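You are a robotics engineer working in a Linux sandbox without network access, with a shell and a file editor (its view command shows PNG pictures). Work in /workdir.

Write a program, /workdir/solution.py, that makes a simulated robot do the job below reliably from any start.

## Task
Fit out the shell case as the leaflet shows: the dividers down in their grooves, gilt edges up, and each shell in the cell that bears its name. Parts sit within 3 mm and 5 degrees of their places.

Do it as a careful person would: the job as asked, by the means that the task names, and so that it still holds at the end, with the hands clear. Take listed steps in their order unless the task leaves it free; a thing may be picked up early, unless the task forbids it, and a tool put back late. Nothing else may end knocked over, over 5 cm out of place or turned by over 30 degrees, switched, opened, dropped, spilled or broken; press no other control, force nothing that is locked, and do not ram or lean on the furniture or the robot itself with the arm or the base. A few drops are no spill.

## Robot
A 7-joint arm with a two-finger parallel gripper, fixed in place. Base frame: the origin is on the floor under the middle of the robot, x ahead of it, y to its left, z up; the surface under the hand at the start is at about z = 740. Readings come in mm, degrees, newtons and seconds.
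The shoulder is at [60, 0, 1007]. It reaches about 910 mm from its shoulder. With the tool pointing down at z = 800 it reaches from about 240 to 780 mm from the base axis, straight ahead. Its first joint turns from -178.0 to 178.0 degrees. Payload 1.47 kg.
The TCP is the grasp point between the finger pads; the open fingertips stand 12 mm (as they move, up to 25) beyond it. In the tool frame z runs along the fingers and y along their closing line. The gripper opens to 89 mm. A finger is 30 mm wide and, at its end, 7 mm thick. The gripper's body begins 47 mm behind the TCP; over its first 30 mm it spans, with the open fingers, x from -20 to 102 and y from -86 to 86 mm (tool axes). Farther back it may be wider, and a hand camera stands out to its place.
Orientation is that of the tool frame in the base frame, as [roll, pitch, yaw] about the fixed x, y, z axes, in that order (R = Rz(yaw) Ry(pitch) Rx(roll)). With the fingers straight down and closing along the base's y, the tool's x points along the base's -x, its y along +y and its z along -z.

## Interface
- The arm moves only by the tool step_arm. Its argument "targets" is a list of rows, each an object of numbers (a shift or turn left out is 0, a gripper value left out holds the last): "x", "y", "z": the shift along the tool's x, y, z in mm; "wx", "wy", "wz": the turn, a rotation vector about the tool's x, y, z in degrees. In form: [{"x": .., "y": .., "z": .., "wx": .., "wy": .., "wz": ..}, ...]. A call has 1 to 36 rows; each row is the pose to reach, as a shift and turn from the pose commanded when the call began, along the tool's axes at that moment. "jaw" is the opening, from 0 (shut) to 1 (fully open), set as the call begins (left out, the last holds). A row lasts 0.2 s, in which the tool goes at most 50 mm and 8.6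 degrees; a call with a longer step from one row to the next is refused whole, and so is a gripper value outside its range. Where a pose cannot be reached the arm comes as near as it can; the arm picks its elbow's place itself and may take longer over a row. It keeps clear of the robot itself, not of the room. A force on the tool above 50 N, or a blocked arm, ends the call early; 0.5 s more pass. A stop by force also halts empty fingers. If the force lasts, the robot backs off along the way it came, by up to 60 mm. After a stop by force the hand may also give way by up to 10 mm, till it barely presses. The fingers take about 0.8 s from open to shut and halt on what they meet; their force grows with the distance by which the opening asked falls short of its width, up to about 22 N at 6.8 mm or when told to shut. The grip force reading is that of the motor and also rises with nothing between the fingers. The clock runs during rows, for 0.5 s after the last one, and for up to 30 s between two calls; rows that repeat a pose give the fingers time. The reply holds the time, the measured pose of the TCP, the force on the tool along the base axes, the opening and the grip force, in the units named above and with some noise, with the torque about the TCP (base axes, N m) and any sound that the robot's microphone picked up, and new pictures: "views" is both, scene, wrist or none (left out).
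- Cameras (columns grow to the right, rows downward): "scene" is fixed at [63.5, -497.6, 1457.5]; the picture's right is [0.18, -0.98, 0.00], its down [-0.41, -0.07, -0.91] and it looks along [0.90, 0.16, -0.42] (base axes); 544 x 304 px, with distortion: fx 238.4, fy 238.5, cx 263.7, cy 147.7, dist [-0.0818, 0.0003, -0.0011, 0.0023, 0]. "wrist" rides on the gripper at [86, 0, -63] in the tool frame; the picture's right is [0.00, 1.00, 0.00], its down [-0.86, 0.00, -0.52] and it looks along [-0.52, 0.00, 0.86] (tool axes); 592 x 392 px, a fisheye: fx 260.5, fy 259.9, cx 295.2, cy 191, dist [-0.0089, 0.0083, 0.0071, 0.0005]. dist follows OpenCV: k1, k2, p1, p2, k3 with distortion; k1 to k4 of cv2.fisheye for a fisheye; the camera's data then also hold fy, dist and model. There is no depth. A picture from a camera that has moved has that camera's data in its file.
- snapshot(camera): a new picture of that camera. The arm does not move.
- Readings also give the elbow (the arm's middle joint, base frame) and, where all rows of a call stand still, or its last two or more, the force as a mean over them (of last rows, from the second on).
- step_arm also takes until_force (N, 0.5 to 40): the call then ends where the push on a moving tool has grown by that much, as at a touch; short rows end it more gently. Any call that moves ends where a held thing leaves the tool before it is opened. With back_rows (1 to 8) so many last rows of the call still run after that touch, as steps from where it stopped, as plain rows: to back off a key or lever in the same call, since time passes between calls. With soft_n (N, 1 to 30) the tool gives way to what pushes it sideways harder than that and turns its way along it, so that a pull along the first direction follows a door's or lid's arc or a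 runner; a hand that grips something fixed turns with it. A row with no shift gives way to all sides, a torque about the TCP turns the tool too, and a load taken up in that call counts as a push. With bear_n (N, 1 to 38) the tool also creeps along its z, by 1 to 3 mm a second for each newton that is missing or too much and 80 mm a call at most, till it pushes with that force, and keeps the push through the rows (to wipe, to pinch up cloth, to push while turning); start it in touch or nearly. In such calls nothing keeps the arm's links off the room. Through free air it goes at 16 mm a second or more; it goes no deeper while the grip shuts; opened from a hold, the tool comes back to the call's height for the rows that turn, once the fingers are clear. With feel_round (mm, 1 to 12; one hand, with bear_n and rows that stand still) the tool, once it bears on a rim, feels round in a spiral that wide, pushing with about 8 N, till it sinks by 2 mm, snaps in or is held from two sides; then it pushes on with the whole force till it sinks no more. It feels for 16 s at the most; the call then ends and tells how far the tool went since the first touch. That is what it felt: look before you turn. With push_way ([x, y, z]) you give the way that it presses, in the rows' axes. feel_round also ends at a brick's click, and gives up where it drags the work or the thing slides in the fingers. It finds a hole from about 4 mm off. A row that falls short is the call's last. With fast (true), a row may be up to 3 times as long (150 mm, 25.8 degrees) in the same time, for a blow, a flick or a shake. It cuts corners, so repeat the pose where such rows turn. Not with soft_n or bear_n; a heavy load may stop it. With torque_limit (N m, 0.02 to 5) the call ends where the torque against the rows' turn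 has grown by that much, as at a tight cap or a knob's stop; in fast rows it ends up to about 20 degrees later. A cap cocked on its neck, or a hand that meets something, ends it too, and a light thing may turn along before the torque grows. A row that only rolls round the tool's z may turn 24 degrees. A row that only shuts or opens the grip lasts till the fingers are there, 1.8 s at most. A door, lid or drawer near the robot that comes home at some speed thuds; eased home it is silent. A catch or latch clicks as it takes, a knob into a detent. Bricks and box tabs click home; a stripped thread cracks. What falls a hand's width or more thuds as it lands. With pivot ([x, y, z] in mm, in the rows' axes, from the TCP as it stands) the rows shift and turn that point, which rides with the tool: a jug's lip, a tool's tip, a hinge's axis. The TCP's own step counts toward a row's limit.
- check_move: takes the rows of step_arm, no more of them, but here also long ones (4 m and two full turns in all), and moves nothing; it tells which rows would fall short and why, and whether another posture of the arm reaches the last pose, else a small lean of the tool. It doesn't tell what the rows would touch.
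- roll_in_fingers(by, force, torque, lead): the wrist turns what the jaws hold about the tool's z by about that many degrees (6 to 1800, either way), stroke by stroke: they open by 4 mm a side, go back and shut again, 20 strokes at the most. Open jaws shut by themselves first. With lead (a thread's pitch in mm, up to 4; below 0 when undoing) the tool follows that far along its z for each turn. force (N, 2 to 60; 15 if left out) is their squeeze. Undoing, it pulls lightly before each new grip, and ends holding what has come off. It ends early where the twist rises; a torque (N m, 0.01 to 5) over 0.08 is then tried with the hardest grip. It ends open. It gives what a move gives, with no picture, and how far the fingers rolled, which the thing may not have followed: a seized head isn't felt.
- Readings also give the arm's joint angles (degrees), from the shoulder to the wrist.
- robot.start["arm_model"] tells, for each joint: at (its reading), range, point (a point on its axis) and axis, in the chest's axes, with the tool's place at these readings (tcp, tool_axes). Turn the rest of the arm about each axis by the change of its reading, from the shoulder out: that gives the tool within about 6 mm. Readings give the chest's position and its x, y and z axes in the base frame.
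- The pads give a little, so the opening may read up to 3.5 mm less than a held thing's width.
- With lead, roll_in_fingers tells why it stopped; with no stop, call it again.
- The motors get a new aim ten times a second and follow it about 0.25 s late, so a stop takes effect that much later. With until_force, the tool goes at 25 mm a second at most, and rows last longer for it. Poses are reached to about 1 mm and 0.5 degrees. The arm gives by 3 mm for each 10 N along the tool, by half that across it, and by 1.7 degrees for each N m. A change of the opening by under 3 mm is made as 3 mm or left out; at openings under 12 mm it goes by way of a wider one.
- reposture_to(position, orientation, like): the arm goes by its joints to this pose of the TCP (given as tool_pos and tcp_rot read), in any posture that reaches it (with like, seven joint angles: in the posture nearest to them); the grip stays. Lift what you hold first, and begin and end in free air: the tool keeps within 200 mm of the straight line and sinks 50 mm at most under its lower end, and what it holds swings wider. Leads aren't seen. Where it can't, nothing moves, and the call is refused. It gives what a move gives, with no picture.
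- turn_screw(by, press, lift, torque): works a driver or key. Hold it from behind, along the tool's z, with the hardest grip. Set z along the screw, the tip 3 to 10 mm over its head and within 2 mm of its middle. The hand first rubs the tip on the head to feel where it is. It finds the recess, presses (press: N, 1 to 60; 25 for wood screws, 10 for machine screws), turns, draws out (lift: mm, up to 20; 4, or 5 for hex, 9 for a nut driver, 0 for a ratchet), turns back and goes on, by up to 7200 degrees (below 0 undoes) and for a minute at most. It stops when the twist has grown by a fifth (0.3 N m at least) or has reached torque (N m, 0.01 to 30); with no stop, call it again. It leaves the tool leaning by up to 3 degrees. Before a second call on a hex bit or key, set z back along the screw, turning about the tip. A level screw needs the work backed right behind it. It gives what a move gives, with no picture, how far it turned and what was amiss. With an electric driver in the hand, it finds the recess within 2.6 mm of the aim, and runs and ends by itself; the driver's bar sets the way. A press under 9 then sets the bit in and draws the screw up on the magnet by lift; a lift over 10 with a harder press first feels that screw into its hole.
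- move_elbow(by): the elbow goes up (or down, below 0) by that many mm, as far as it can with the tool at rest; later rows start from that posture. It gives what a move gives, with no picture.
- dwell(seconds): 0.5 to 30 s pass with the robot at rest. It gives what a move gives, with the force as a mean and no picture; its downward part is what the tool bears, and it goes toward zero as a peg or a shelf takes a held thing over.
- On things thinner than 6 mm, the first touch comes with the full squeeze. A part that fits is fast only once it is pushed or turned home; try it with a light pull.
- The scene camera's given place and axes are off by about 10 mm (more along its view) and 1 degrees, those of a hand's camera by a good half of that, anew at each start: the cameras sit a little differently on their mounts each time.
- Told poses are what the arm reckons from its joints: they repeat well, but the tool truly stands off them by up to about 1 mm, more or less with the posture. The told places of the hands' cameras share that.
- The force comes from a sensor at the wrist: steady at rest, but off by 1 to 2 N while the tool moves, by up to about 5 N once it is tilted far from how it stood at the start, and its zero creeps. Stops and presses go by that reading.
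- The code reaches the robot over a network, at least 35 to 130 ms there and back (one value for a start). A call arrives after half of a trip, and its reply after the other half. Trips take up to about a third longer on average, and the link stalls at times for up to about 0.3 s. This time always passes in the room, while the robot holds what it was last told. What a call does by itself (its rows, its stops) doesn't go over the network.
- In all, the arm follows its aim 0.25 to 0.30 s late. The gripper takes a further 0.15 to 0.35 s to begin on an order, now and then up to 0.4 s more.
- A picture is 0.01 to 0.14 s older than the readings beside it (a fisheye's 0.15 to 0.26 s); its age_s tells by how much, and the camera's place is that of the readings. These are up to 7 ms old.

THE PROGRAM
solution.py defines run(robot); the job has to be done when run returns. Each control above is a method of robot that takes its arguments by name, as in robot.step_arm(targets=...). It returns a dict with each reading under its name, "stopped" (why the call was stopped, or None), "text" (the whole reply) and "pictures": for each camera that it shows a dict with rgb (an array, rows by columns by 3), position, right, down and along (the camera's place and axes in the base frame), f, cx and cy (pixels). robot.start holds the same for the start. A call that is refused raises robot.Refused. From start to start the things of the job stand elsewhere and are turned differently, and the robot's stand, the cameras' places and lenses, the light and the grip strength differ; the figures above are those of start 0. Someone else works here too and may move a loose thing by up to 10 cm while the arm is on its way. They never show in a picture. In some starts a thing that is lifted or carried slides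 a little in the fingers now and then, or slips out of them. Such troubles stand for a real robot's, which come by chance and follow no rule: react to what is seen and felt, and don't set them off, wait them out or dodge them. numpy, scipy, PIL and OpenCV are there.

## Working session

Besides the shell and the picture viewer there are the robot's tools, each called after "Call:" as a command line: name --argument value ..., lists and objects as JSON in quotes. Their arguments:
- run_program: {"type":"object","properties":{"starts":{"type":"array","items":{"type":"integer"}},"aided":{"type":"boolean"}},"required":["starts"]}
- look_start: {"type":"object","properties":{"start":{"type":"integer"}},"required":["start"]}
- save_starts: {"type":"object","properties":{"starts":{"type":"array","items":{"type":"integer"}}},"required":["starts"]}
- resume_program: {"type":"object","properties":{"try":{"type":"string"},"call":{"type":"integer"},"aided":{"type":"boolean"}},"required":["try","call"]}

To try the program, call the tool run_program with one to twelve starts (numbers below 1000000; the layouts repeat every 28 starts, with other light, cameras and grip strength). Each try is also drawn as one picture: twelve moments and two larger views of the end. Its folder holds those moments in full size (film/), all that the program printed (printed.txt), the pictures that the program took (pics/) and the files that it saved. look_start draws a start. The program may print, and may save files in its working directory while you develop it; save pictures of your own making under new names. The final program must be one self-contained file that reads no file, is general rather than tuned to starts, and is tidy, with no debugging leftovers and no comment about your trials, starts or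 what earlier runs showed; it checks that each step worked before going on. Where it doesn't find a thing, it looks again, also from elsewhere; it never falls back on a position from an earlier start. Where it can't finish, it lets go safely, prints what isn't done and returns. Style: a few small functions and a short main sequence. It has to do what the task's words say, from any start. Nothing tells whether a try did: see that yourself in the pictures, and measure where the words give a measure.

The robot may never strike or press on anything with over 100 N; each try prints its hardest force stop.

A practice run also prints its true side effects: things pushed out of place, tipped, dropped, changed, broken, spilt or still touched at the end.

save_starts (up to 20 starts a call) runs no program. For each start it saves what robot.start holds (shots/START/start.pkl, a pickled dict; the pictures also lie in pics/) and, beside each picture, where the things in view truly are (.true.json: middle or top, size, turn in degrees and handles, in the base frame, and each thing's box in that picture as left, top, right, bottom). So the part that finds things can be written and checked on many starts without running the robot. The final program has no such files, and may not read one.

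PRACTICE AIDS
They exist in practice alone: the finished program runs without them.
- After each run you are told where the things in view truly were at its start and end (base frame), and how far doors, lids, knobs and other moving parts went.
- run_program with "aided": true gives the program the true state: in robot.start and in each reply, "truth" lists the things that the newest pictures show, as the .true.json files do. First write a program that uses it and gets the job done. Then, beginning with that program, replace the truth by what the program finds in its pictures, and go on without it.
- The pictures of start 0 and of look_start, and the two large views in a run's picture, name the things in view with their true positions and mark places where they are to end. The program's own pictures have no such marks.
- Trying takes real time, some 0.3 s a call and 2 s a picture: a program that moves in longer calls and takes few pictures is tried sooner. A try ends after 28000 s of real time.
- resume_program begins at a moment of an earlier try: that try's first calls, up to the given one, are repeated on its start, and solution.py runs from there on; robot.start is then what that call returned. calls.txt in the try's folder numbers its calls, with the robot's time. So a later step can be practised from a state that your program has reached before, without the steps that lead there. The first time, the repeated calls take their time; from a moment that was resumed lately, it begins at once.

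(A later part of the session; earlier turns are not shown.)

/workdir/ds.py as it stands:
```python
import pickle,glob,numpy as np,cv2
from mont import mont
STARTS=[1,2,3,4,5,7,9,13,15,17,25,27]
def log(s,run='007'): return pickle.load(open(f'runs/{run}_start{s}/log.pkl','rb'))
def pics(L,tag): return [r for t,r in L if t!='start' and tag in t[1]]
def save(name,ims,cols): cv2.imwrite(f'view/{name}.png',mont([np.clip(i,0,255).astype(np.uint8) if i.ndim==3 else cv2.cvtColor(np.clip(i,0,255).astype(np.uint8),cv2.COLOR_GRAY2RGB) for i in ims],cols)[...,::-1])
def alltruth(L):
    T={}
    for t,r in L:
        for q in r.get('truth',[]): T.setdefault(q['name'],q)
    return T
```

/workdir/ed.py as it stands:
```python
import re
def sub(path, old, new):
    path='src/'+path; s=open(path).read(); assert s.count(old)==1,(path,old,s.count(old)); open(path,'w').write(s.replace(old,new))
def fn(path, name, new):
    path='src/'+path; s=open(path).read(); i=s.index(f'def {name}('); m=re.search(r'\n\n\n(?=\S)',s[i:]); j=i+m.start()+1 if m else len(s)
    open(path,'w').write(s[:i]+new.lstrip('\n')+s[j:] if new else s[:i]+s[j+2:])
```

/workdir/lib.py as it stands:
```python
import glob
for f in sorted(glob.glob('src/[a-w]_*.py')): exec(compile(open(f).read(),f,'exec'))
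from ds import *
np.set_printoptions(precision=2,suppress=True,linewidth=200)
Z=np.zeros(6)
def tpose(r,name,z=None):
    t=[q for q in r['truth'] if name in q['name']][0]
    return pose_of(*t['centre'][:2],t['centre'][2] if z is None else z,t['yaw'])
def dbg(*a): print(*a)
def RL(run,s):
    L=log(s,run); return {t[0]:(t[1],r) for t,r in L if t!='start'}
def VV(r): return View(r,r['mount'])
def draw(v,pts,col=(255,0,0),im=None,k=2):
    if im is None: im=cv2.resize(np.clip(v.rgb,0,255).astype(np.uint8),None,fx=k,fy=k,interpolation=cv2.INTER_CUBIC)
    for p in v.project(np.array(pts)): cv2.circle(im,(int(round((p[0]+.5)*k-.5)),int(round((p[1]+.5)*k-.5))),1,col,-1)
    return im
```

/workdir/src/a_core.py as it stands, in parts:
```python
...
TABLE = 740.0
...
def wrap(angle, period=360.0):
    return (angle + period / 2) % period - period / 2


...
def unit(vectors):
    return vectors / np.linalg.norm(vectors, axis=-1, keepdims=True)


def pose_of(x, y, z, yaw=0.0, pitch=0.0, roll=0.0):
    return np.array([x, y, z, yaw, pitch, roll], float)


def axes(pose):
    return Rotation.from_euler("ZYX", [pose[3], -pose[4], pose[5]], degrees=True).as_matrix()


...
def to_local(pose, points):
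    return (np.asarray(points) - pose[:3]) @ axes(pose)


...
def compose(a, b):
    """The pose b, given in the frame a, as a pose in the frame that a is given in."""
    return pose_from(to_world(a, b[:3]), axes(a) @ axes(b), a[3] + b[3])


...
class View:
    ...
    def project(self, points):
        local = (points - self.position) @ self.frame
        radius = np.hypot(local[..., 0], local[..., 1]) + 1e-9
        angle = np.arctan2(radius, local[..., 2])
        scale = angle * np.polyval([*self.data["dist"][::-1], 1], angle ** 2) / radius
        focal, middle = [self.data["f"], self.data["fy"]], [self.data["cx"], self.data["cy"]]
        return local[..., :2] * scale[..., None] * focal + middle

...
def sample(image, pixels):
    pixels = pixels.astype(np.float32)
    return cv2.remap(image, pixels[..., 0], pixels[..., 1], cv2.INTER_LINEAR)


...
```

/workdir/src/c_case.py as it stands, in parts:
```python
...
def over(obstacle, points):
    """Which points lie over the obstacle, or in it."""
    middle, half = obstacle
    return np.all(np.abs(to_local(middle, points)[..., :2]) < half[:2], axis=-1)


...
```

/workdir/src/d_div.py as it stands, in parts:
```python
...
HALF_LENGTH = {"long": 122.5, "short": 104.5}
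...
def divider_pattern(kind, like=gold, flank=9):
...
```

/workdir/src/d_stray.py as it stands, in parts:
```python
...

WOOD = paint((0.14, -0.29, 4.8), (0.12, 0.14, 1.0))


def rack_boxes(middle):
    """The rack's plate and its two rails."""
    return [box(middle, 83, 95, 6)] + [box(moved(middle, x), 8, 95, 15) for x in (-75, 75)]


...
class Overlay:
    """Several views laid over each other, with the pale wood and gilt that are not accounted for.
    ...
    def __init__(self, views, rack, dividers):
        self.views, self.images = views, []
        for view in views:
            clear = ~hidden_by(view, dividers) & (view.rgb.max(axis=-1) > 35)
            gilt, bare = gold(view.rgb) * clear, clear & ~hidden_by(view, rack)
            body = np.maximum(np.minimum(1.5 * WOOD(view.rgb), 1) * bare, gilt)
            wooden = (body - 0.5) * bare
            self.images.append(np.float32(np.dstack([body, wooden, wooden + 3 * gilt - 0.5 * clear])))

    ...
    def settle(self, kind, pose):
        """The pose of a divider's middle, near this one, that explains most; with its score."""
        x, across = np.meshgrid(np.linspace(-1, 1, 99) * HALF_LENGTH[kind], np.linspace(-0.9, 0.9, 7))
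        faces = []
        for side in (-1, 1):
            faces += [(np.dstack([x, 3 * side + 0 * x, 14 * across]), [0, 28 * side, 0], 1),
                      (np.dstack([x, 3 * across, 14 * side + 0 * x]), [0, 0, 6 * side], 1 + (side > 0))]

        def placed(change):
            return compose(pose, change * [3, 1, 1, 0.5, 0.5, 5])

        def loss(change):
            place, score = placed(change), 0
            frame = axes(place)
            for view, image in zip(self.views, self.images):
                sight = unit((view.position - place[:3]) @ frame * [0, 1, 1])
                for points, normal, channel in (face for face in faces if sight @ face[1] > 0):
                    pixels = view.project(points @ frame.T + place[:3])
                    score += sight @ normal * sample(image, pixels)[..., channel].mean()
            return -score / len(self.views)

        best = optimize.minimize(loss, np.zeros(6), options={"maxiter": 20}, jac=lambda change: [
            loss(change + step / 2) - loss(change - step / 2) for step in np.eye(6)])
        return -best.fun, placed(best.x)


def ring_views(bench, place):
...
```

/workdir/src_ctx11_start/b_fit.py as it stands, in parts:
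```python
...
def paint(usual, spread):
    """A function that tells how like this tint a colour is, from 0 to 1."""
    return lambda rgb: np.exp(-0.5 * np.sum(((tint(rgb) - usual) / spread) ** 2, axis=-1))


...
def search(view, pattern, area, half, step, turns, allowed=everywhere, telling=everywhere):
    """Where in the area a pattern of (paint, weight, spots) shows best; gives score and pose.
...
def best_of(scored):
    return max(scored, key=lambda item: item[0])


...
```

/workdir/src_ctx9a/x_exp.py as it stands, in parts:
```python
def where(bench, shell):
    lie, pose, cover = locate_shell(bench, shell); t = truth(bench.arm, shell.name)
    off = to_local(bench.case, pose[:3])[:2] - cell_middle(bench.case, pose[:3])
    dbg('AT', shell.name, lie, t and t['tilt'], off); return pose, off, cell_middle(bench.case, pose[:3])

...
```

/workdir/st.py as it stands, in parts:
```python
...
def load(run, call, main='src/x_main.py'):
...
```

View /workdir/view/a.png

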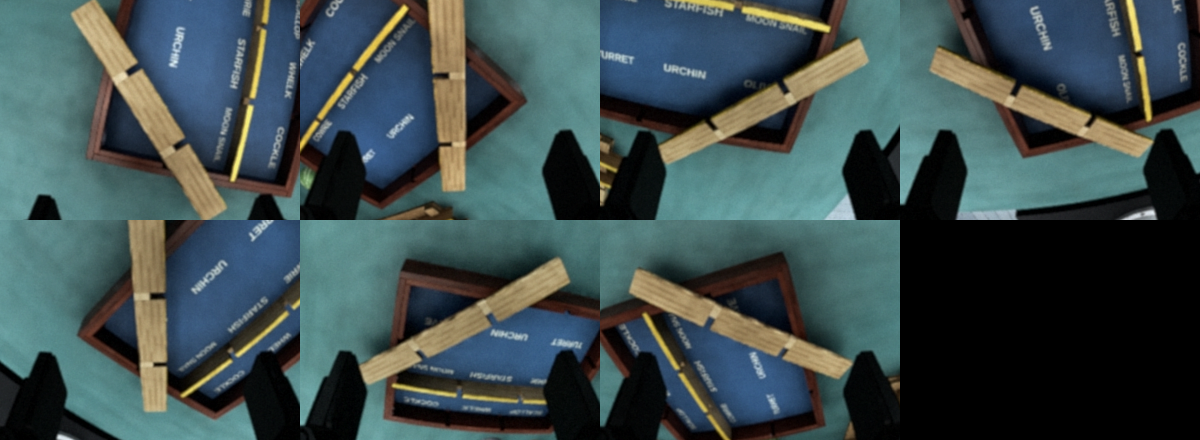

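```bash
cd /workdir && cat > e1.py <<'EOF'
from ed import *
s=open('src/d_stray.py').read()
a=s.index('        x, across = np.meshgrid'); b=s.index('        best = optimize.minimize')
s=s[:a]+'''        x, across = np.meshgrid(np.linspace(-1, 1, 99) * HALF_LENGTH[kind], np.linspace(-0.9, 0.9, 7))
        crossing, half = NOTCHES[kind]
        notched = np.where((np.abs(np.abs(x) - crossing) < 3.5) & (half * across > 0.1), -2, 1)
        faces = []
        for side in (-1, 1):
            faces += [(np.dstack([x, 3 * side + 0 * x, 14 * across]), [0, 28 * side, 0], 1, notched),
                      (np.dstack([x, 3 * across, 14 * side + 0 * x]), [0, 0, 6 * side], 1 + (side > 0), 1)]

        def placed(change):
            return compose(pose, change * [3, 1, 1, 0.5, 0.5, 5])

        def loss(change):
            place, score = placed(change), 0
            frame = axes(place)
            for view, image in zip(self.views, self.images):
                sight = unit((view.position - place[:3]) @ frame * [0, 1, 1])
                for points, normal, channel, weight in (face for face in faces if sight @ face[1] > 0):
                    pixels = view.project(points @ frame.T + place[:3])
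                    score += sight @ normal * np.mean(weight * sample(image, pixels)[..., channel])
            line = place[:3] + x[0, :, None] * frame[:, 0]
            ground = TABLE + np.max([2 * part[1][2] * over(part, line) for part in self.rack], axis=0)
            return 0.3 * np.max(ground + 2 - line[:, 2], initial=0) - score / len(self.views)

'''+s[b:]
s=s.replace('self.views, self.images = views, []','self.views, self.rack, self.images = views, rack, []')
s=s.replace('''WOOD = paint((0.14, -0.29, 4.8), (0.12, 0.14, 1.0))
''','''WOOD = paint((0.14, -0.29, 4.8), (0.12, 0.14, 1.0))
NOTCHES = {"long": (40.5, 1), "short": (34.5, -1)}
''')
open('src/d_stray.py','w').write(s)
EOF
python e1.py; cat > t4.py <<'EOF'
from lib import *
import re,sys,time
from multiprocessing import Pool
def job(a):
    d,k,old=a
    run,s=d[:3],int(d.split('start')[1]); L=RL(run,s)
    st=pickle.load(open(f'runs/{d}/states.pkl','rb'))[k]
    ks=[q for q in sorted(L) if q<=k][-7:]; views=[VV(L[q][1]) for q in ks]
    standing=[(np.array(p),np.array(h)) for p,h in st['standing']]
    kind='long' if sum(h[0]>110 for p,h in standing)<2 else 'short'
    ov=Overlay(views,rack_boxes(np.array(st['rack_middle'])),standing)
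    place=np.array(st['left_at'])
    score,rough=best_of(search(ov,divider_pattern(kind,np.float32,24),pose_of(*place[:2],z),(170,170),3,range(0,180,2)) for z in range(745,800,10))
    R=sorted((ov.settle(kind,rough+pose_of(0,0,0,0,0,roll)) for roll in range(-150,180,60)),key=lambda r:-r[0])
    sc,b=R[0]; alt=next((r[0] for r in R if abs(wrap(r[1][5]-b[5]))>100),0)
    T=[q for kk in ks for q in L[kk][1].get('truth') or [] if kind+' divider' in q['name']]
    t=min(T,key=lambda q:np.linalg.norm(old[:3]-q['centre']))
    return f"{d} {k} {kind} sc {sc:.1f} alt {alt:.1f} roll {b[5]:.0f} (old {old[5]:.0f}) tilt {t['tilt']} err {to_local(pose_of(*t['centre'],t['yaw']),b[:3]).round(1)} {wrap(b[3]-t['yaw'],180):.1f} olderr {to_local(pose_of(*t['centre'],t['yaw']),old[:3]).round(1)}"
J=[]
for d,mx in (('048_start22',330),('050_start1',999),('046_start7',999),('049_start8',999),('048_start14',999),('045_start11',340),('045_start9',260)):
    for l in open(f'runs/{d}/dbg.txt'):
        m=re.match(r'(\d+)   stray \S+ \[(.*)\]',l)
        if m and int(m[1])<=mx: J.append((d,int(m[1]),np.array(m[2].split(),float)))
with Pool(2) as p:
    for r in p.imap(job,J): print(r,flush=True)
EOF
OMP_NUM_THREADS=1 timeout 550 python t4.py
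```

```text
048_start22 101 long sc 11.9 alt 1.6 roll -3 (old -3) tilt 0 err [-0.9  0.2 -0.4] -0.2 olderr [-0.3  0.2 -0.4]
048_start22 201 long sc 3.0 alt 2.8 roll -78 (old -78) tilt 90 err [ 1.3 -3.5  0.1] -2.1 olderr [ 1.8 -3.5 -0.4]
048_start22 236 long sc 10.8 alt 9.9 roll 103 (old -104) tilt 90 err [-0.3 -1.5 -2.6] -0.3 olderr [-0.3 -0.1 -0.6]
048_start22 274 long sc 10.0 alt 9.2 roll 78 (old 77) tilt 90 err [-0.4  0.  -0.5] -0.2 olderr [-0.5  0.1 -0.3]
048_start22 309 long sc 11.6 alt 10.7 roll 80 (old -103) tilt 90 err [-0.1  0.7 -0.4] -0.4 olderr [-0.2  0.6 -0.7]
050_start1 22 long sc 0.8 alt 0.7 roll 69 (old 69) tilt 50 err [ 2.  -3.4 -5.1] 0.5 olderr [ 2.  -3.4 -5.1]
050_start1 50 long sc -0.5 alt -1.7 roll -158 (old 123) tilt 90 err [139.7 -12.3  -3.2] -9.6 olderr [  0.3   0.4 -12.2]
050_start1 94 long sc 1.1 alt 0.9 roll -135 (old 107) tilt 90 err [-38.2 -48.7   1.3] 29.6 olderr [ 2.7  3.2 -5.6]
050_start1 120 long sc 2.2 alt 2.2 roll 115 (old -102) tilt 90 err [-5.2 16.2 -0. ] -8.6 olderr [  5.8   5.1 -10.6]
050_start1 149 long sc 2.3 alt 2.2 roll -105 (old 110) tilt 90 err [6.9 3.5 0.1] -2.4 olderr [3.4 5.7 3.8]
050_start1 177 long sc 2.1 alt 2.1 roll -114 (old -109) tilt 90 err [0.7 5.1 0.5] -3.5 olderr [  0.9   2.9 -13.6]
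046_start7 24 short sc 0.8 alt 0.7 roll 72 (old 72) tilt 48 err [ 0.5 -4.3 -4.4] 0.5 olderr [ 0.4 -4.4 -4.4]
046_start7 58 short sc 1.9 alt 1.9 roll 128 (old 127) tilt 90 err [-4.1 26.6  3.5] 19.5 olderr [-2.8 25.6  2.3]
046_start7 93 short sc 2.3 alt 2.2 roll 122 (old 121) tilt 90 err [-3.8 24.2  4.5] 19.0 olderr [-3.7 23.3  2.9]
046_start7 125 short sc 3.1 alt 2.9 roll -116 (old 115) tilt 90 err [ 1.2 -8.6  4. ] -4.9 olderr [ 0.3 -1.5  0.6]
046_start7 162 short sc 9.8 alt 9.0 roll -80 (old -80) tilt 90 err [-0.1 -0.6 -0.1] -0.5 olderr [-0.2 -0.6 -0.1]
049_start8 22 long sc 2.9 alt 2.8 roll 100 (old 94) tilt 90 err [-0.  -0.2 -0.7] -0.6 olderr [ 0.1 -0.2 -2.4]
049_start8 59 long sc 4.8 alt 4.2 roll -82 (old -80) tilt 90 err [-0.8 -2.1  1.4] 1.4 olderr [-1.4 -1.5 -0.5]
049_start8 100 long sc 11.0 alt 9.4 roll 79 (old 79) tilt 90 err [ 0.1  0.6 -0.5] 0.4 olderr [1.1 0.8 0. ]
048_start14 94 long sc 5.5 alt 5.2 roll 79 (old -112) tilt 90 err [ 1.3 -1.2 -1.8] -0.2 olderr [ 2.7 -1.1 -1.3]
048_start14 128 long sc 7.0 alt 6.2 roll 83 (old 102) tilt 90 err [ 0.7 -1.  -1.8] -0.4 olderr [ 1.3 -1.6 -4. ]
048_start14 168 long sc 9.2 alt 8.1 roll 103 (old -99) tilt 90 err [ 0.2 -1.3 -2.6] 0.3 olderr [ 1.2 -0.7 -1.9]
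048_start14 208 long sc 4.1 alt 0.9 roll 179 (old 179) tilt 180 err [ 0.  -0.5 -0.2] -0.1 olderr [ 1.3 -0.6  0.2]
048_start14 248 long sc 10.4 alt 8.7 roll -80 (old -79) tilt 90 err [ 0.7 -1.  -0.4] -0.1 olderr [ 1.6 -1.   0. ]
048_start14 354 long sc 7.7 alt 6.9 roll 92 (old 98) tilt 92 err [-0.2 -1.5 -3. ] -0.4 olderr [ 3.3 -1.7 -8.5]
048_start14 393 long sc 9.8 alt 9.2 roll 101 (old -97) tilt 90 err [ 0.4 -1.  -1.6] 0.2 olderr [ 1.3 -0.1 -1.3]
048_start14 434 long sc 10.6 alt 9.9 roll 82 (old 81) tilt 90 err [ 0.  -0.1 -1.1] -0.4 olderr [ 1.   0.  -1.1]
048_start14 535 short sc 9.1 alt 9.1 roll 81 (old 80) tilt 90 err [ 0.2 -0.8  0. ] -0.5 olderr [-0.  -0.8 -0.1]
048_start14 643 short sc 8.4 alt 7.4 roll -81 (old -81) tilt 90 err [-1.3 -0.2  0.5] -0.2 olderr [-1.4 -0.1  0.6]
048_start14 684 short sc 9.2 alt 9.0 roll 85 (old 85) tilt 90 err [-0.6 -0.1 -0.3] -0.5 olderr [-0.2 -0.1 -0.2]
045_start11 94 long sc 5.6 alt 4.4 roll 77 (old 77) tilt 90 err [-0.7  1.3 -1.5] 0.2 olderr [-0.4  1.3 -1.2]
045_start11 134 long sc 9.8 alt 7.8 roll 78 (old 76) tilt 90 err [-0.   0.1 -1. ] 0.2 olderr [ 0.5  0.1 -0.8]
045_start11 240 long sc 12.6 alt 2.7 roll -3 (old -3) tilt 7 err [-0.8 -0.1 -0.8] 0.3 olderr [-0.7 -0.  -0.9]
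045_start11 339 short sc 7.9 alt 0.3 roll -6 (old -6) tilt 0 err [-1.   2.1 -1.7] -0.6 olderr [-0.9  2.2 -1.7]
045_start9 91 long sc 7.9 alt 7.4 roll -103 (old -105) tilt 95 err [ 0.9 -0.  -4.6] 0.9 olderr [ 1.4  0.1 -3.8]
045_start9 127 long sc 8.0 alt 7.2 roll 80 (old 79) tilt 90 err [ 0.  -0.3 -0.9] 0.1 olderr [ 0.2 -0.2 -0.7]
045_start9 162 long sc 9.0 alt 8.1 roll 81 (old 81) tilt 90 err [ 0.4  0.8 -0.6] 0.3 olderr [ 0.7  0.9 -0.7]
045_start9 255 long sc 11.8 alt 11.0 roll 96 (old -99) tilt 90 err [-0.7  0.  -0.4] 0.3 olderr [-0.4  0.4 -0.2]
```

```bash
cd /workdir && ./build.sh src/x_main.py && rm -rf src_ctx12a && cp -r src src_ctx12a && cat summ.py
```

```text
import sys,glob,re
for d in sorted(glob.glob(f'runs/{sys.argv[1]}_start*'),key=lambda d:int(d.split('start')[1])):
    L=open(d+'/dbg.txt').read().splitlines()
    last=open(d+'/calls_log.txt').read().splitlines()[-1].split()[:2]
    print('==',d[5:],last,'draws',sum(' draw ' in l for l in L),'lowers',sum(' lower ' in l for l in L),open(d+'/printed.txt').read().strip()[-200:])
    for l in L:
        if re.search('LOST|TILT|TROUBLE|NOTE',l) and not re.search('LOST.*(draw_shell|come_free)',l): print('   ',l.replace('the arm stopped on its way: stopped in row','st').replace('; the commanded pose is now the measured one','')[:150])
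```

Call:
run_program --starts '[331,332,333,334,335,336,337,338,339,340,341,342]'

```text
start 331: the program ran to its end; ended at 914 s after 570 calls; force stops 0; side effects: none; picture: runs/052_start331/film.png
truly, at the start (base frame, mm): shell case middle [608.0, 139.0, 757.0], turned -88.0 degrees; long divider middle [675.0, 483.0, 760.0], turned -23.0 degrees; long divider middle [655.0, 439.0, 760.0], turned -23.0 degrees; short divider middle [636.0, 395.0, 760.0], turned -23.0 degrees; short divider middle [617.0, 350.0, 760.0], turned -23.0 degrees; small scallop shell middle [435.0, -114.0, 747.0], turned -159.0 degrees; small whelk shell middle [643.0, -197.0, 753.0], turned 144.0 degrees; small cockle shell middle [600.0, -312.0, 750.0], turned -179.0 degrees; small cowrie shell middle [437.0, -214.0, 750.0], turned 22.0 degrees; small red starfish middle [778.0, 33.0, 747.0], turned 110.0 degrees; small moon snail shell middle [733.0, -174.0, 750.0], turned 140.0 degrees; small turret shell middle [555.0, -139.0, 749.0], turned -172.0 degrees; small urchin shell middle [659.0, -40.0, 751.0], turned -176.0 degrees; small olive shell middle [534.0, -61.0, 750.0], turned 174.0 degrees
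truly, at the end (base frame, mm): shell case middle [607.0, 138.0, 757.0], turned -88.0 degrees; long divider middle [641.0, 140.0, 760.0], turned 92.0 degrees; long divider middle [572.0, 137.0, 760.0], turned 92.0 degrees; short divider middle [608.0, 98.0, 760.0], turned 2.0 degrees; short divider middle [605.0, 179.0, 760.0], turned 2.0 degrees; small scallop shell middle [669.0, 221.0, 753.0], turned -87.0 degrees; small whelk shell middle [673.0, 141.0, 759.0], turned -88.0 degrees; small cockle shell middle [674.0, 60.0, 756.0], turned -89.0 degrees; small cowrie shell middle [600.0, 218.0, 756.0], turned -89.0 degrees; small red starfish middle [604.0, 139.0, 753.0], turned -89.0 degrees; small moon snail shell middle [605.0, 57.0, 756.0], turned -89.0 degrees; small turret shell middle [531.0, 216.0, 755.0], turned -88.0 degrees; small urchin shell middle [534.0, 135.0, 757.0], turned -88.0 degrees; small olive shell middle [536.0, 55.0, 756.0], turned -88.0 degrees; divider block middle [646.0, 416.0, 747.0], turned -23.0 degrees; shell case leaflet middle [947.0, 88.0, 873.0], turned -85.0 degrees
The case is fitted out.

start 332: the program ran to its end; ended at 1204 s after 762 calls; force stops 0; side effects: none; picture: runs/052_start332/film.png
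truly, at the start (base frame, mm): shell case middle [603.0, 222.0, 757.0], turned 2.0 degrees; long divider middle [554.0, 570.0, 760.0], turned 3.0 degrees; long divider middle [556.0, 522.0, 760.0], turned 3.0 degrees; short divider middle [559.0, 474.0, 760.0], turned 3.0 degrees; short divider middle [561.0, 426.0, 760.0], turned 3.0 degrees; small scallop shell middle [708.0, -74.0, 747.0], turned 71.0 degrees; small whelk shell middle [738.0, -165.0, 753.0], turned 95.0 degrees; small cockle shell middle [495.0, -129.0, 750.0], turned -3.0 degrees; small cowrie shell middle [616.0, 32.0, 750.0], turned -162.0 degrees; small red starfish middle [395.0, -169.0, 747.0], turned -171.0 degrees; small moon snail shell middle [568.0, -234.0, 750.0], turned -145.0 degrees; small turret shell middle [498.0, -46.0, 749.0], turned -111.0 degrees; small urchin shell middle [563.0, -105.0, 751.0], turned 127.0 degrees; small olive shell middle [387.0, 148.0, 750.0], turned -152.0 degrees
truly, at the end (base frame, mm): shell case middle [603.0, 221.0, 757.0], turned 2.0 degrees; long divider middle [602.0, 256.0, 760.0], turned -178.0 degrees; long divider middle [604.0, 186.0, 760.0], turned 2.0 degrees; short divider middle [643.0, 222.0, 760.0], turned 92.0 degrees; short divider middle [563.0, 219.0, 760.0], turned 92.0 degrees; small scallop shell middle [520.0, 283.0, 753.0], turned 3.0 degrees; small whelk shell middle [602.0, 287.0, 759.0], turned 4.0 degrees; small cockle shell middle [682.0, 288.0, 756.0], turned 2.0 degrees; small cowrie shell middle [523.0, 215.0, 756.0], turned 3.0 degrees; small red starfish middle [604.0, 217.0, 753.0], turned 2.0 degrees; small moon snail shell middle [684.0, 219.0, 756.0], turned 5.0 degrees; small turret shell middle [524.0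, 145.0, 755.0], turned 1.0 degrees; small urchin shell middle [605.0, 147.0, 757.0], turned 2.0 degrees; small olive shell middle [686.0, 151.0, 756.0], turned 1.0 degrees; divider block middle [558.0, 498.0, 747.0], turned 3.0 degrees; shell case leaflet middle [905.0, 155.0, 873.0], turned -93.0 degrees
The case is fitted out.

start 333: the program ran to its end; ended at 1545 s after 985 calls; force stops 0; side effects: none; picture: runs/052_start333/film.png
truly, at the start (base frame, mm): shell case middle [509.0, 200.0, 757.0], turned -89.0 degrees; long divider middle [590.0, 538.0, 760.0], turned -8.0 degrees; long divider middle [584.0, 490.0, 760.0], turned -8.0 degrees; short divider middle [577.0, 443.0, 760.0], turned -8.0 degrees; short divider middle [570.0, 395.0, 760.0], turned -8.0 degrees; small scallop shell middle [580.0, -58.0, 747.0], turned -3.0 degrees; small whelk shell middle [761.0, -19.0, 753.0], turned 91.0 degrees; small cockle shell middle [305.0, -82.0, 750.0], turned 127.0 degrees; small cowrie shell middle [836.0, 30.0, 750.0], turned 158.0 degrees; small red starfish middle [668.0, 102.0, 747.0], turned -175.0 degrees; small moon snail shell middle [690.0, -26.0, 750.0], turned -161.0 degrees; small turret shell middle [850.0, -127.0, 749.0], turned -69.0 degrees; small urchin shell middle [550.0, -207.0, 751.0], turned 154.0 degrees; small olive shell middle [447.0, -54.0, 750.0], turned 170.0 degrees
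truly, at the end (base frame, mm): shell case middle [508.0, 199.0, 757.0], turned -89.0 degrees; long divider middle [542.0, 199.0, 760.0], turned 91.0 degrees; long divider middle [474.0, 199.0, 760.0], turned 91.0 degrees; short divider middle [508.0, 158.0, 760.0], turned 1.0 degrees; short divider middle [507.0, 239.0, 760.0], turned -179.0 degrees; small scallop shell middle [571.0, 280.0, 753.0], turned -89.0 degrees; small whelk shell middle [574.0, 197.0, 759.0], turned -89.0 degrees; small cockle shell middle [575.0, 119.0, 756.0], turned -90.0 degrees; small cowrie shell middle [502.0, 279.0, 756.0], turned -88.0 degrees; small red starfish middle [504.0, 197.0, 753.0], turned -89.0 degrees; small moon snail shell middle [504.0, 118.0, 756.0], turned -89.0 degrees; small turret shell middle [433.0, 279.0, 752.0], turned -90.0 degrees; small urchin shell middle [433.0, 199.0, 757.0], turned -89.0 degrees; small olive shell middle [435.0, 116.0, 756.0], turned -89.0 degrees; divider block middle [580.0, 466.0, 747.0], turned -8.0 degrees; shell case leaflet middle [884.0, 308.0, 873.0], turned -92.0 degrees
The case is fitted out.

start 334: the program ran to its end; ended at 994 s after 633 calls; force stops 0; side effects: none; picture: runs/052_start334/film.png
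truly, at the start (base frame, mm): shell case middle [557.0, 244.0, 757.0], turned 90.0 degrees; long divider middle [531.0, 568.0, 760.0], turned -3.0 degrees; long divider middle [529.0, 520.0, 760.0], turned -3.0 degrees; short divider middle [526.0, 472.0, 760.0], turned -3.0 degrees; short divider middle [524.0, 424.0, 760.0], turned -3.0 degrees; small scallop shell middle [731.0, -128.0, 747.0], turned 161.0 degrees; small whelk shell middle [568.0, 21.0, 753.0], turned -14.0 degrees; small cockle shell middle [730.0, 78.0, 750.0], turned 168.0 degrees; small cowrie shell middle [509.0, -145.0, 750.0], turned -146.0 degrees; small red starfish middle [343.0, 130.0, 747.0], turned 0.0 degrees; small moon snail shell middle [327.0, -2.0, 750.0], turned 7.0 degrees; small turret shell middle [659.0, 1.0, 749.0], turned 162.0 degrees; small urchin shell middle [807.0, -23.0, 751.0], turned 105.0 degrees; small olive shell middle [392.0, -51.0, 750.0], turned -61.0 degrees
truly, at the end (base frame, mm): shell case middle [557.0, 245.0, 757.0], turned 90.0 degrees; long divider middle [523.0, 245.0, 760.0], turned 90.0 degrees; long divider middle [592.0, 245.0, 760.0], turned 90.0 degrees; short divider middle [557.0, 285.0, 760.0], turned 0.0 degrees; short divider middle [557.0, 205.0, 760.0], turned 0.0 degrees; small scallop shell middle [492.0, 164.0, 753.0], turned 89.0 degrees; small whelk shell middle [492.0, 245.0, 759.0], turned 91.0 degrees; small cockle shell middle [491.0, 326.0, 756.0], turned 90.0 degrees; small cowrie shell middle [562.0, 165.0, 756.0], turned 90.0 degrees; small red starfish middle [561.0, 246.0, 753.0], turned 89.0 degrees; small moon snail shell middle [561.0, 326.0, 756.0], turned 92.0 degrees; small turret shell middle [631.0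, 164.0, 755.0], turned 90.0 degrees; small urchin shell middle [629.0, 244.0, 757.0], turned 90.0 degrees; small olive shell middle [630.0, 326.0, 756.0], turned 90.0 degrees; divider block middle [527.0, 496.0, 747.0], turned -3.0 degrees; shell case leaflet middle [861.0, 341.0, 873.0], turned -93.0 degrees
The case is fitted out.

start 335: the program ran to its end; ended at 1148 s after 788 calls; force stops 0; side effects: none; picture: runs/052_start335/film.png
truly, at the start (base frame, mm): shell case middle [629.0, 5.0, 757.0], turned -89.0 degrees; long divider middle [670.0, 333.0, 760.0], turned 2.0 degrees; long divider middle [672.0, 285.0, 760.0], turned 2.0 degrees; short divider middle [673.0, 237.0, 760.0], turned 2.0 degrees; short divider middle [675.0, 189.0, 760.0], turned 2.0 degrees; small scallop shell middle [641.0, -320.0, 747.0], turned -36.0 degrees; small whelk shell middle [748.0, -177.0, 753.0], turned 179.0 degrees; small cockle shell middle [521.0, -193.0, 750.0], turned -23.0 degrees; small cowrie shell middle [637.0, -400.0, 750.0], turned -158.0 degrees; small red starfish middle [647.0, -221.0, 747.0], turned -93.0 degrees; small moon snail shell middle [353.0, -216.0, 750.0], turned 176.0 degrees; small turret shell middle [428.0, -228.0, 749.0], turned -163.0 degrees; small urchin shell middle [447.0, -431.0, 751.0], turned 88.0 degrees; small olive shell middle [755.0, -240.0, 750.0], turned 163.0 degrees; divider block middle [672.0, 261.0, 747.0], turned 2.0 degrees
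truly, at the end (base frame, mm): shell case middle [629.0, 5.0, 757.0], turned -89.0 degrees; long divider middle [663.0, 6.0, 760.0], turned -89.0 degrees; long divider middle [594.0, 5.0, 760.0], turned -89.0 degrees; short divider middle [630.0, -35.0, 760.0], turned 1.0 degrees; short divider middle [628.0, 46.0, 760.0], turned 1.0 degrees; small scallop shell middle [692.0, 87.0, 753.0], turned -88.0 degrees; small whelk shell middle [695.0, 8.0, 759.0], turned -89.0 degrees; small cockle shell middle [696.0, -75.0, 756.0], turned -90.0 degrees; small cowrie shell middle [623.0, 86.0, 756.0], turned -89.0 degrees; small red starfish middle [626.0, 6.0, 753.0], turned -88.0 degrees; small moon snail shell middle [626.0, -76.0, 756.0], turned -90.0 degrees; small turret shell middle [555.0, 86.0, 755.0], turned -88.0 degrees; small urchin shell middle [556.0, 5.0, 757.0], turned -89.0 degrees; small olive shell middle [557.0, -77.0, 756.0], turned -89.0 degrees; divider block middle [672.0, 261.0, 747.0], turned 2.0 degrees
The case is fitted out.

start 336: the program ran to its end; ended at 1193 s after 786 calls; force stops 0; side effects: none; picture: runs/052_start336/film.png
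truly, at the start (base frame, mm): shell case middle [447.0, 204.0, 757.0], turned 93.0 degrees; long divider middle [521.0, 558.0, 760.0], turned -1.0 degrees; long divider middle [520.0, 510.0, 760.0], turned -1.0 degrees; short divider middle [520.0, 462.0, 760.0], turned -1.0 degrees; short divider middle [519.0, 414.0, 760.0], turned -1.0 degrees; small scallop shell middle [843.0, -110.0, 747.0], turned -37.0 degrees; small whelk shell middle [611.0, -14.0, 753.0], turned 163.0 degrees; small cockle shell middle [741.0, 58.0, 750.0], turned 2.0 degrees; small cowrie shell middle [509.0, -132.0, 750.0], turned -141.0 degrees; small red starfish middle [691.0, 239.0, 747.0], turned -73.0 degrees; small moon snail shell middle [670.0, -237.0, 750.0], turned 87.0 degrees; small turret shell middle [395.0, -1.0, 749.0], turned 177.0 degrees; small urchin shell middle [503.0, -210.0, 751.0], turned -119.0 degrees; small olive shell middle [399.0, -79.0, 750.0], turned 17.0 degrees; divider block middle [520.0, 486.0, 747.0], turned -1.0 degrees
truly, at the end (base frame, mm): shell case middle [444.0, 204.0, 757.0], turned 93.0 degrees; long divider middle [409.0, 202.0, 760.0], turned 93.0 degrees; long divider middle [479.0, 206.0, 760.0], turned 93.0 degrees; short divider middle [442.0, 245.0, 760.0], turned -177.0 degrees; short divider middle [446.0, 163.0, 760.0], turned 3.0 degrees; small scallop shell middle [382.0, 119.0, 753.0], turned 94.0 degrees; small whelk shell middle [378.0, 201.0, 759.0], turned 93.0 degrees; small cockle shell middle [374.0, 282.0, 756.0], turned 92.0 degrees; small cowrie shell middle [451.0, 123.0, 756.0], turned 93.0 degrees; small red starfish middle [447.0, 204.0, 753.0], turned 93.0 degrees; small moon snail shell middle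 [445.0, 286.0, 756.0], turned 95.0 degrees; small turret shell middle [521.0, 128.0, 755.0], turned 93.0 degrees; small urchin shell middle [517.0, 208.0, 757.0], turned 93.0 degrees; small olive shell middle [512.0, 289.0, 756.0], turned 92.0 degrees; divider block middle [520.0, 486.0, 747.0], turned -1.0 degrees
The case is fitted out.

start 337: the program ran to its end; ended at 904 s after 595 calls; force stops 0; side effects: none; picture: runs/052_start337/film.png
truly, at the start (base frame, mm): shell case middle [568.0, 157.0, 757.0], turned 173.0 degrees; long divider middle [578.0, 493.0, 760.0], turned 4.0 degrees; long divider middle [582.0, 445.0, 760.0], turned 4.0 degrees; short divider middle [586.0, 397.0, 760.0], turned 4.0 degrees; short divider middle [589.0, 350.0, 760.0], turned 4.0 degrees; small scallop shell middle [540.0, -251.0, 747.0], turned -96.0 degrees; small whelk shell middle [715.0, -43.0, 753.0], turned 41.0 degrees; small cockle shell middle [380.0, -157.0, 750.0], turned -125.0 degrees; small cowrie shell middle [316.0, -18.0, 750.0], turned 74.0 degrees; small red starfish middle [756.0, 55.0, 747.0], turned 7.0 degrees; small moon snail shell middle [637.0, -19.0, 750.0], turned 155.0 degrees; small turret shell middle [642.0, -120.0, 749.0], turned 61.0 degrees; small urchin shell middle [319.0, 72.0, 751.0], turned 147.0 degrees; small olive shell middle [444.0, -80.0, 750.0], turned -148.0 degrees; divider block middle [584.0, 421.0, 747.0], turned 4.0 degrees
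truly, at the end (base frame, mm): shell case middle [568.0, 157.0, 757.0], turned 173.0 degrees; long divider middle [563.0, 124.0, 760.0], turned -7.0 degrees; long divider middle [572.0, 192.0, 760.0], turned -7.0 degrees; short divider middle [527.0, 163.0, 760.0], turned 83.0 degrees; short divider middle [608.0, 152.0, 760.0], turned 83.0 degrees; small scallop shell middle [640.0, 83.0, 753.0], turned 171.0 degrees; small whelk shell middle [558.0, 93.0, 759.0], turned 173.0 degrees; small cockle shell middle [478.0, 103.0, 756.0], turned 173.0 degrees; small cowrie shell middle [649.0, 152.0, 756.0], turned 172.0 degrees; small red starfish middle [569.0, 161.0, 753.0], turned 172.0 degrees; small moon snail shell middle [488.0, 173.0, 756.0], turned 173.0 degrees; small turret shell middle [657.0, 220.0, 755.0], turned 172.0 degrees; small urchin shell middle [577.0, 230.0, 757.0], turned 173.0 degrees; small olive shell middle [495.0, 241.0, 756.0], turned 172.0 degrees; divider block middle [584.0, 421.0, 747.0], turned 4.0 degrees; shell case leaflet middle [906.0, 158.0, 873.0], turned -87.0 degrees
The case is fitted out.

start 338: the program ran to its end; ended at 907 s after 585 calls; force stops 0; side effects: none; picture: runs/052_start338/film.png
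truly, at the start (base frame, mm): shell case middle [625.0, 142.0, 757.0], turned -170.0 degrees; long divider middle [547.0, 547.0, 760.0], turned 18.0 degrees; long divider middle [562.0, 501.0, 760.0], turned 18.0 degrees; short divider middle [577.0, 455.0, 760.0], turned 18.0 degrees; short divider middle [592.0, 410.0, 760.0], turned 18.0 degrees; small scallop shell middle [311.0, 7.0, 747.0], turned -125.0 degrees; small whelk shell middle [485.0, -270.0, 753.0], turned 30.0 degrees; small cockle shell middle [538.0, -41.0, 750.0], turned 31.0 degrees; small cowrie shell middle [351.0, 102.0, 750.0], turned 43.0 degrees; small red starfish middle [699.0, -137.0, 747.0], turned 157.0 degrees; small moon snail shell middle [717.0, -44.0, 750.0], turned -50.0 degrees; small turret shell middle [571.0, -154.0, 749.0], turned 20.0 degrees; small urchin shell middle [377.0, -206.0, 751.0], turned -112.0 degrees; small olive shell middle [422.0, 161.0, 750.0], turned 124.0 degrees; divider block middle [570.0, 478.0, 747.0], turned 18.0 degrees
truly, at the end (base frame, mm): shell case middle [624.0, 143.0, 757.0], turned -170.0 degrees; long divider middle [630.0, 109.0, 760.0], turned 10.0 degrees; long divider middle [618.0, 177.0, 760.0], turned 10.0 degrees; short divider middle [584.0, 136.0, 760.0], turned 100.0 degrees; short divider middle [664.0, 150.0, 760.0], turned 100.0 degrees; small scallop shell middle [715.0, 92.0, 753.0], turned -167.0 degrees; small whelk shell middle [637.0, 78.0, 759.0], turned -170.0 degrees; small cockle shell middle [556.0, 66.0, 756.0], turned -170.0 degrees; small cowrie shell middle [702.0, 161.0, 756.0], turned -170.0 degrees; small red starfish middle [624.0, 146.0, 753.0], turned -170.0 degrees; small moon snail shell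 middle [542.0, 131.0, 756.0], turned -169.0 degrees; small turret shell middle [691.0, 229.0, 755.0], turned -169.0 degrees; small urchin shell middle [610.0, 215.0, 757.0], turned -170.0 degrees; small olive shell middle [530.0, 201.0, 756.0], turned -169.0 degrees; shell case leaflet middle [908.0, 211.0, 873.0], turned -88.0 degrees; divider block middle [570.0, 478.0, 747.0], turned 18.0 degrees
The case is fitted out.

start 339: the program ran to its end; ended at 1157 s after 649 calls; force stops 0; side effects: sc strip3 is still touched; picture: runs/052_start339/film.png
truly, at the start (base frame, mm): shell case middle [388.0, 73.0, 757.0], turned 94.0 degrees; long divider middle [676.0, 465.0, 760.0], turned -6.0 degrees; long divider middle [671.0, 418.0, 760.0], turned -6.0 degrees; short divider middle [666.0, 370.0, 760.0], turned -6.0 degrees; short divider middle [661.0, 322.0, 760.0], turned -6.0 degrees; small scallop shell middle [584.0, -152.0, 747.0], turned -13.0 degrees; small whelk shell middle [731.0, -47.0, 753.0], turned -115.0 degrees; small cockle shell middle [650.0, -41.0, 750.0], turned 86.0 degrees; small cowrie shell middle [366.0, -133.0, 750.0], turned -11.0 degrees; small red starfish middle [677.0, 69.0, 747.0], turned 119.0 degrees; small moon snail shell middle [448.0, -138.0, 750.0], turned -94.0 degrees; small turret shell middle [678.0, -151.0, 749.0], turned 151.0 degrees; small urchin shell middle [574.0, 78.0, 751.0], turned -41.0 degrees; small olive shell middle [597.0, -271.0, 750.0], turned 42.0 degrees
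truly, at the end (base frame, mm): shell case middle [386.0, 83.0, 757.0], turned 95.0 degrees; long divider middle [352.0, 80.0, 760.0], turned 95.0 degrees; long divider middle [421.0, 86.0, 760.0], turned 95.0 degrees; short divider middle [383.0, 123.0, 760.0], turned 5.0 degrees; short divider middle [178.0, -78.0, 743.0], turned 2.0 degrees; small scallop shell middle [584.0, -152.0, 747.0], turned -13.0 degrees; small whelk shell middle [731.0, -47.0, 753.0], turned -115.0 degrees; small cockle shell middle [650.0, -41.0, 750.0], turned 86.0 degrees; small cowrie shell middle [366.0, -133.0, 750.0], turned -11.0 degrees; small red starfish middle [677.0, 69.0, 747.0], turned 119.0 degrees; small moon snail shell middle [448.0, -138.0, 750.0], turned -94.0 degrees; small turret shell middle [678.0, -151.0, 749.0], turned 151.0 degrees; small urchin shell middle [574.0, 78.0, 751.0], turned -41.0 degrees; small olive shell middle [597.0, -271.0, 750.0], turned 42.0 degrees
Not done: the case is not fitted out (the arm stopped on its way: None)

start 340: the program ran to its end; ended at 1281 s after 777 calls; force stops 0; side effects: none; picture: runs/052_start340/film.png
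truly, at the start (base frame, mm): shell case middle [596.0, 304.0, 757.0], turned -92.0 degrees; long divider middle [602.0, 646.0, 760.0], turned -32.0 degrees; long divider middle [577.0, 605.0, 760.0], turned -32.0 degrees; short divider middle [552.0, 564.0, 760.0], turned -32.0 degrees; short divider middle [527.0, 523.0, 760.0], turned -32.0 degrees; small scallop shell middle [349.0, -36.0, 747.0], turned 134.0 degrees; small whelk shell middle [540.0, 136.0, 753.0], turned 171.0 degrees; small cockle shell middle [761.0, 15.0, 750.0], turned -138.0 degrees; small cowrie shell middle [364.0, 79.0, 750.0], turned -135.0 degrees; small red starfish middle [718.0, 116.0, 747.0], turned -45.0 degrees; small moon snail shell middle [496.0, 72.0, 750.0], turned -105.0 degrees; small turret shell middle [679.0, -57.0, 749.0], turned 173.0 degrees; small urchin shell middle [580.0, 65.0, 751.0], turned 79.0 degrees; small olive shell middle [428.0, 213.0, 750.0], turned 91.0 degrees
truly, at the end (base frame, mm): shell case middle [595.0, 304.0, 757.0], turned -92.0 degrees; long divider middle [629.0, 303.0, 760.0], turned 88.0 degrees; long divider middle [561.0, 305.0, 760.0], turned 88.0 degrees; short divider middle [594.0, 264.0, 760.0], turned -2.0 degrees; short divider middle [597.0, 345.0, 760.0], turned -2.0 degrees; small scallop shell middle [666.0, 383.0, 753.0], turned -89.0 degrees; small whelk shell middle [661.0, 301.0, 759.0], turned -93.0 degrees; small cockle shell middle [657.0, 221.0, 756.0], turned -92.0 degrees; small cowrie shell middle [594.0, 384.0, 756.0], turned -92.0 degrees; small red starfish middle [593.0, 303.0, 753.0], turned -90.0 degrees; small moon snail shell middle [588.0, 224.0, 756.0], turned -92.0 degrees; small turret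 shell middle [524.0, 387.0, 755.0], turned -93.0 degrees; small urchin shell middle [522.0, 307.0, 757.0], turned -91.0 degrees; small olive shell middle [519.0, 225.0, 756.0], turned -92.0 degrees; divider block middle [570.0, 583.0, 747.0], turned -31.0 degrees; shell case leaflet middle [892.0, 308.0, 873.0], turned -91.0 degrees
Not done: the scallop is not in its place (the scallop cannot be reached in its cell)

start 341: the program ran to its end; ended at 1201 s after 761 calls; force stops 0; side effects: none; picture: runs/052_start341/film.png
truly, at the start (base frame, mm): shell case middle [495.0, 272.0, 757.0], turned -180.0 degrees; long divider middle [440.0, 593.0, 760.0], turned -3.0 degrees; long divider middle [437.0, 545.0, 760.0], turned -3.0 degrees; short divider middle [435.0, 498.0, 760.0], turned -3.0 degrees; short divider middle [432.0, 450.0, 760.0], turned -3.0 degrees; small scallop shell middle [470.0, -87.0, 747.0], turned -52.0 degrees; small whelk shell middle [678.0, 197.0, 753.0], turned -118.0 degrees; small cockle shell middle [643.0, 48.0, 750.0], turned 84.0 degrees; small cowrie shell middle [383.0, 10.0, 750.0], turned -73.0 degrees; small red starfish middle [750.0, -18.0, 747.0], turned 170.0 degrees; small moon snail shell middle [555.0, 23.0, 750.0], turned 80.0 degrees; small turret shell middle [703.0, 98.0, 749.0], turned 86.0 degrees; small urchin shell middle [566.0, -166.0, 751.0], turned 41.0 degrees; small olive shell middle [441.0, 87.0, 750.0], turned -111.0 degrees
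truly, at the end (base frame, mm): shell case middle [494.0, 271.0, 757.0], turned -180.0 degrees; long divider middle [494.0, 237.0, 760.0], turned -180.0 degrees; long divider middle [494.0, 306.0, 760.0], turned 0.0 degrees; short divider middle [454.0, 272.0, 760.0], turned 90.0 degrees; short divider middle [535.0, 272.0, 760.0], turned 90.0 degrees; small scallop shell middle [574.0, 207.0, 753.0], turned 179.0 degrees; small whelk shell middle [494.0, 205.0, 759.0], turned -180.0 degrees; small cockle shell middle [413.0, 206.0, 756.0], turned 179.0 degrees; small cowrie shell middle [574.0, 276.0, 756.0], turned -178.0 degrees; small red starfish middle [493.0, 275.0, 753.0], turned -179.0 degrees; small moon snail shell middle [412.0, 275.0, 756.0], turned 180.0 degrees; small turret shell middle [576.0, 345.0, 755.0], turned -180.0 degrees; small urchin shell middle [493.0, 344.0, 757.0], turned -180.0 degrees; small olive shell middle [412.0, 344.0, 756.0], turned 179.0 degrees; divider block middle [436.0, 522.0, 747.0], turned -3.0 degrees; shell case leaflet middle [888.0, 267.0, 873.0], turned -90.0 degrees
The case is fitted out.

start 342: the program ran to its end; ended at 1108 s after 682 calls; force stops 0; side effects: none; picture: runs/052_start342/film.png
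truly, at the start (base frame, mm): shell case middle [597.0, 209.0, 757.0], turned -89.0 degrees; long divider middle [503.0, 546.0, 760.0], turned 8.0 degrees; long divider middle [510.0, 498.0, 760.0], turned 8.0 degrees; short divider middle [516.0, 451.0, 760.0], turned 8.0 degrees; short divider middle [523.0, 403.0, 760.0], turned 8.0 degrees; small scallop shell middle [746.0, -13.0, 747.0], turned 5.0 degrees; small whelk shell middle [493.0, -15.0, 753.0], turned -108.0 degrees; small cockle shell middle [642.0, 0.0, 750.0], turned 114.0 degrees; small cowrie shell middle [547.0, -190.0, 750.0], turned -142.0 degrees; small red starfish middle [769.0, 229.0, 747.0], turned 125.0 degrees; small moon snail shell middle [590.0, -109.0, 750.0], turned -139.0 degrees; small turret shell middle [566.0, -18.0, 749.0], turned 78.0 degrees; small urchin shell middle [413.0, -128.0, 751.0], turned 166.0 degrees; small olive shell middle [670.0, -238.0, 750.0], turned -139.0 degrees
truly, at the end (base frame, mm): shell case middle [595.0, 209.0, 757.0], turned -89.0 degrees; long divider middle [629.0, 210.0, 760.0], turned 91.0 degrees; long divider middle [560.0, 208.0, 760.0], turned 91.0 degrees; short divider middle [596.0, 169.0, 760.0], turned 1.0 degrees; short divider middle [594.0, 249.0, 760.0], turned -179.0 degrees; small scallop shell middle [658.0, 292.0, 753.0], turned -87.0 degrees; small whelk shell middle [661.0, 210.0, 759.0], turned -89.0 degrees; small cockle shell middle [663.0, 130.0, 756.0], turned -89.0 degrees; small cowrie shell middle [590.0, 289.0, 756.0], turned -89.0 degrees; small red starfish middle [591.0, 209.0, 753.0], turned -89.0 degrees; small moon snail shell middle [593.0, 128.0, 756.0], turned -90.0 degrees; small turret shell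 middle [520.0, 287.0, 755.0], turned -89.0 degrees; small urchin shell middle [523.0, 207.0, 757.0], turned -89.0 degrees; small olive shell middle [523.0, 126.0, 756.0], turned -89.0 degrees; divider block middle [513.0, 474.0, 747.0], turned 8.0 degrees; shell case leaflet middle [933.0, 129.0, 873.0], turned -90.0 degrees
The case is fitted out.
```

```bash
cd /workdir && python summ.py 052 | cut -c1-170
```

```text
== 052_start331 ['570', '914.1'] draws 1 lowers 10 The case is fitted out.
== 052_start332 ['762', '1203.6'] draws 8 lowers 4 The case is fitted out.
    368 TROUBLE the starfish does not go into its cell
    370 LOST 621.7 attempt>let_go>travel [461.4 -45.9 850.3 -26.1   0.4   0.1] gap 40.5
== 052_start333 ['985', '1545.0'] draws 13 lowers 5 The case is fitted out.
    310 LOST 517.1 place_shell>restage>take_shell [833.3  26.  795.9  29.6  19.7   0.2] gap 21.3
    310 TROUBLE st 4: the held thing left the tool
== 052_start334 ['633', '993.8'] draws 2 lowers 4 The case is fitted out.
    357 LOST 592.0 place_shell>lay_in_cell>travel [655.4 201.7 815.2   2.6  10.1  -0.3] gap 32.8
    357 TROUBLE st 8: the held thing left the tool
== 052_start335 ['788', '1148.5'] draws 5 lowers 5 The case is fitted out.
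== 052_start336 ['786', '1192.7'] draws 3 lowers 45 The case is fitted out.
    213 TROUBLE the divider does not go into its groove
    334 TROUBLE the divider does not go into its groove
== 052_start337 ['595', '904.0'] draws 2 lowers 6 The case is fitted out.
== 052_start338 ['585', '907.0'] draws 2 lowers 10 The case is fitted out.
== 052_start339 ['649', '1156.8'] draws 0 lowers 18 Not done: the case is not fitted out (the arm stopped on its way: None)
    235 TROUBLE the divider does not go into its groove
    237 LOST 368.5 attempt>let_go>travel [670.9 320.2 849.5  -5.7   4.7  -0.1] gap 0.0
    467 TROUBLE the short divider cannot be stood up again
    500 TROUBLE the fingers did not get the short divider
    588 TROUBLE the arm stopped on its way: None
    593 TROUBLE the arm stopped on its way: None
    647 TROUBLE the arm stopped on its way: None
== 052_start340 ['777', '1281.0'] draws 4 lowers 21 Not done: the scallop is not in its place (the scallop cannot be reached in its cell)
    266 TROUBLE the divider does not go into its groove
    359 LOST 607.0 place_shell>lay_in_cell>travel [653.6 364.9 811.7  -7.6   9.8   0.2] gap 43.3
    359 TROUBLE st 17: the held thing left the tool
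    427 TROUBLE the scallop cannot be reached in its cell
    725 TROUBLE the scallop cannot be reached in its cell
    733 TROUBLE the scallop cannot be reached in its cell
== 052_start341 ['761', '1201.0'] draws 4 lowers 19 The case is fitted out.
    158 LOST 259.9 fit_divider>aim_divider>travel [434.6 447.  852.1  17.5  14.   -0. ] gap 0.0
    158 TROUBLE st 5: the held thing left the tool
    306 TROUBLE the divider does not go into its groove
== 052_start342 ['682', '1107.8'] draws 3 lowers 4 The case is fitted out.
```

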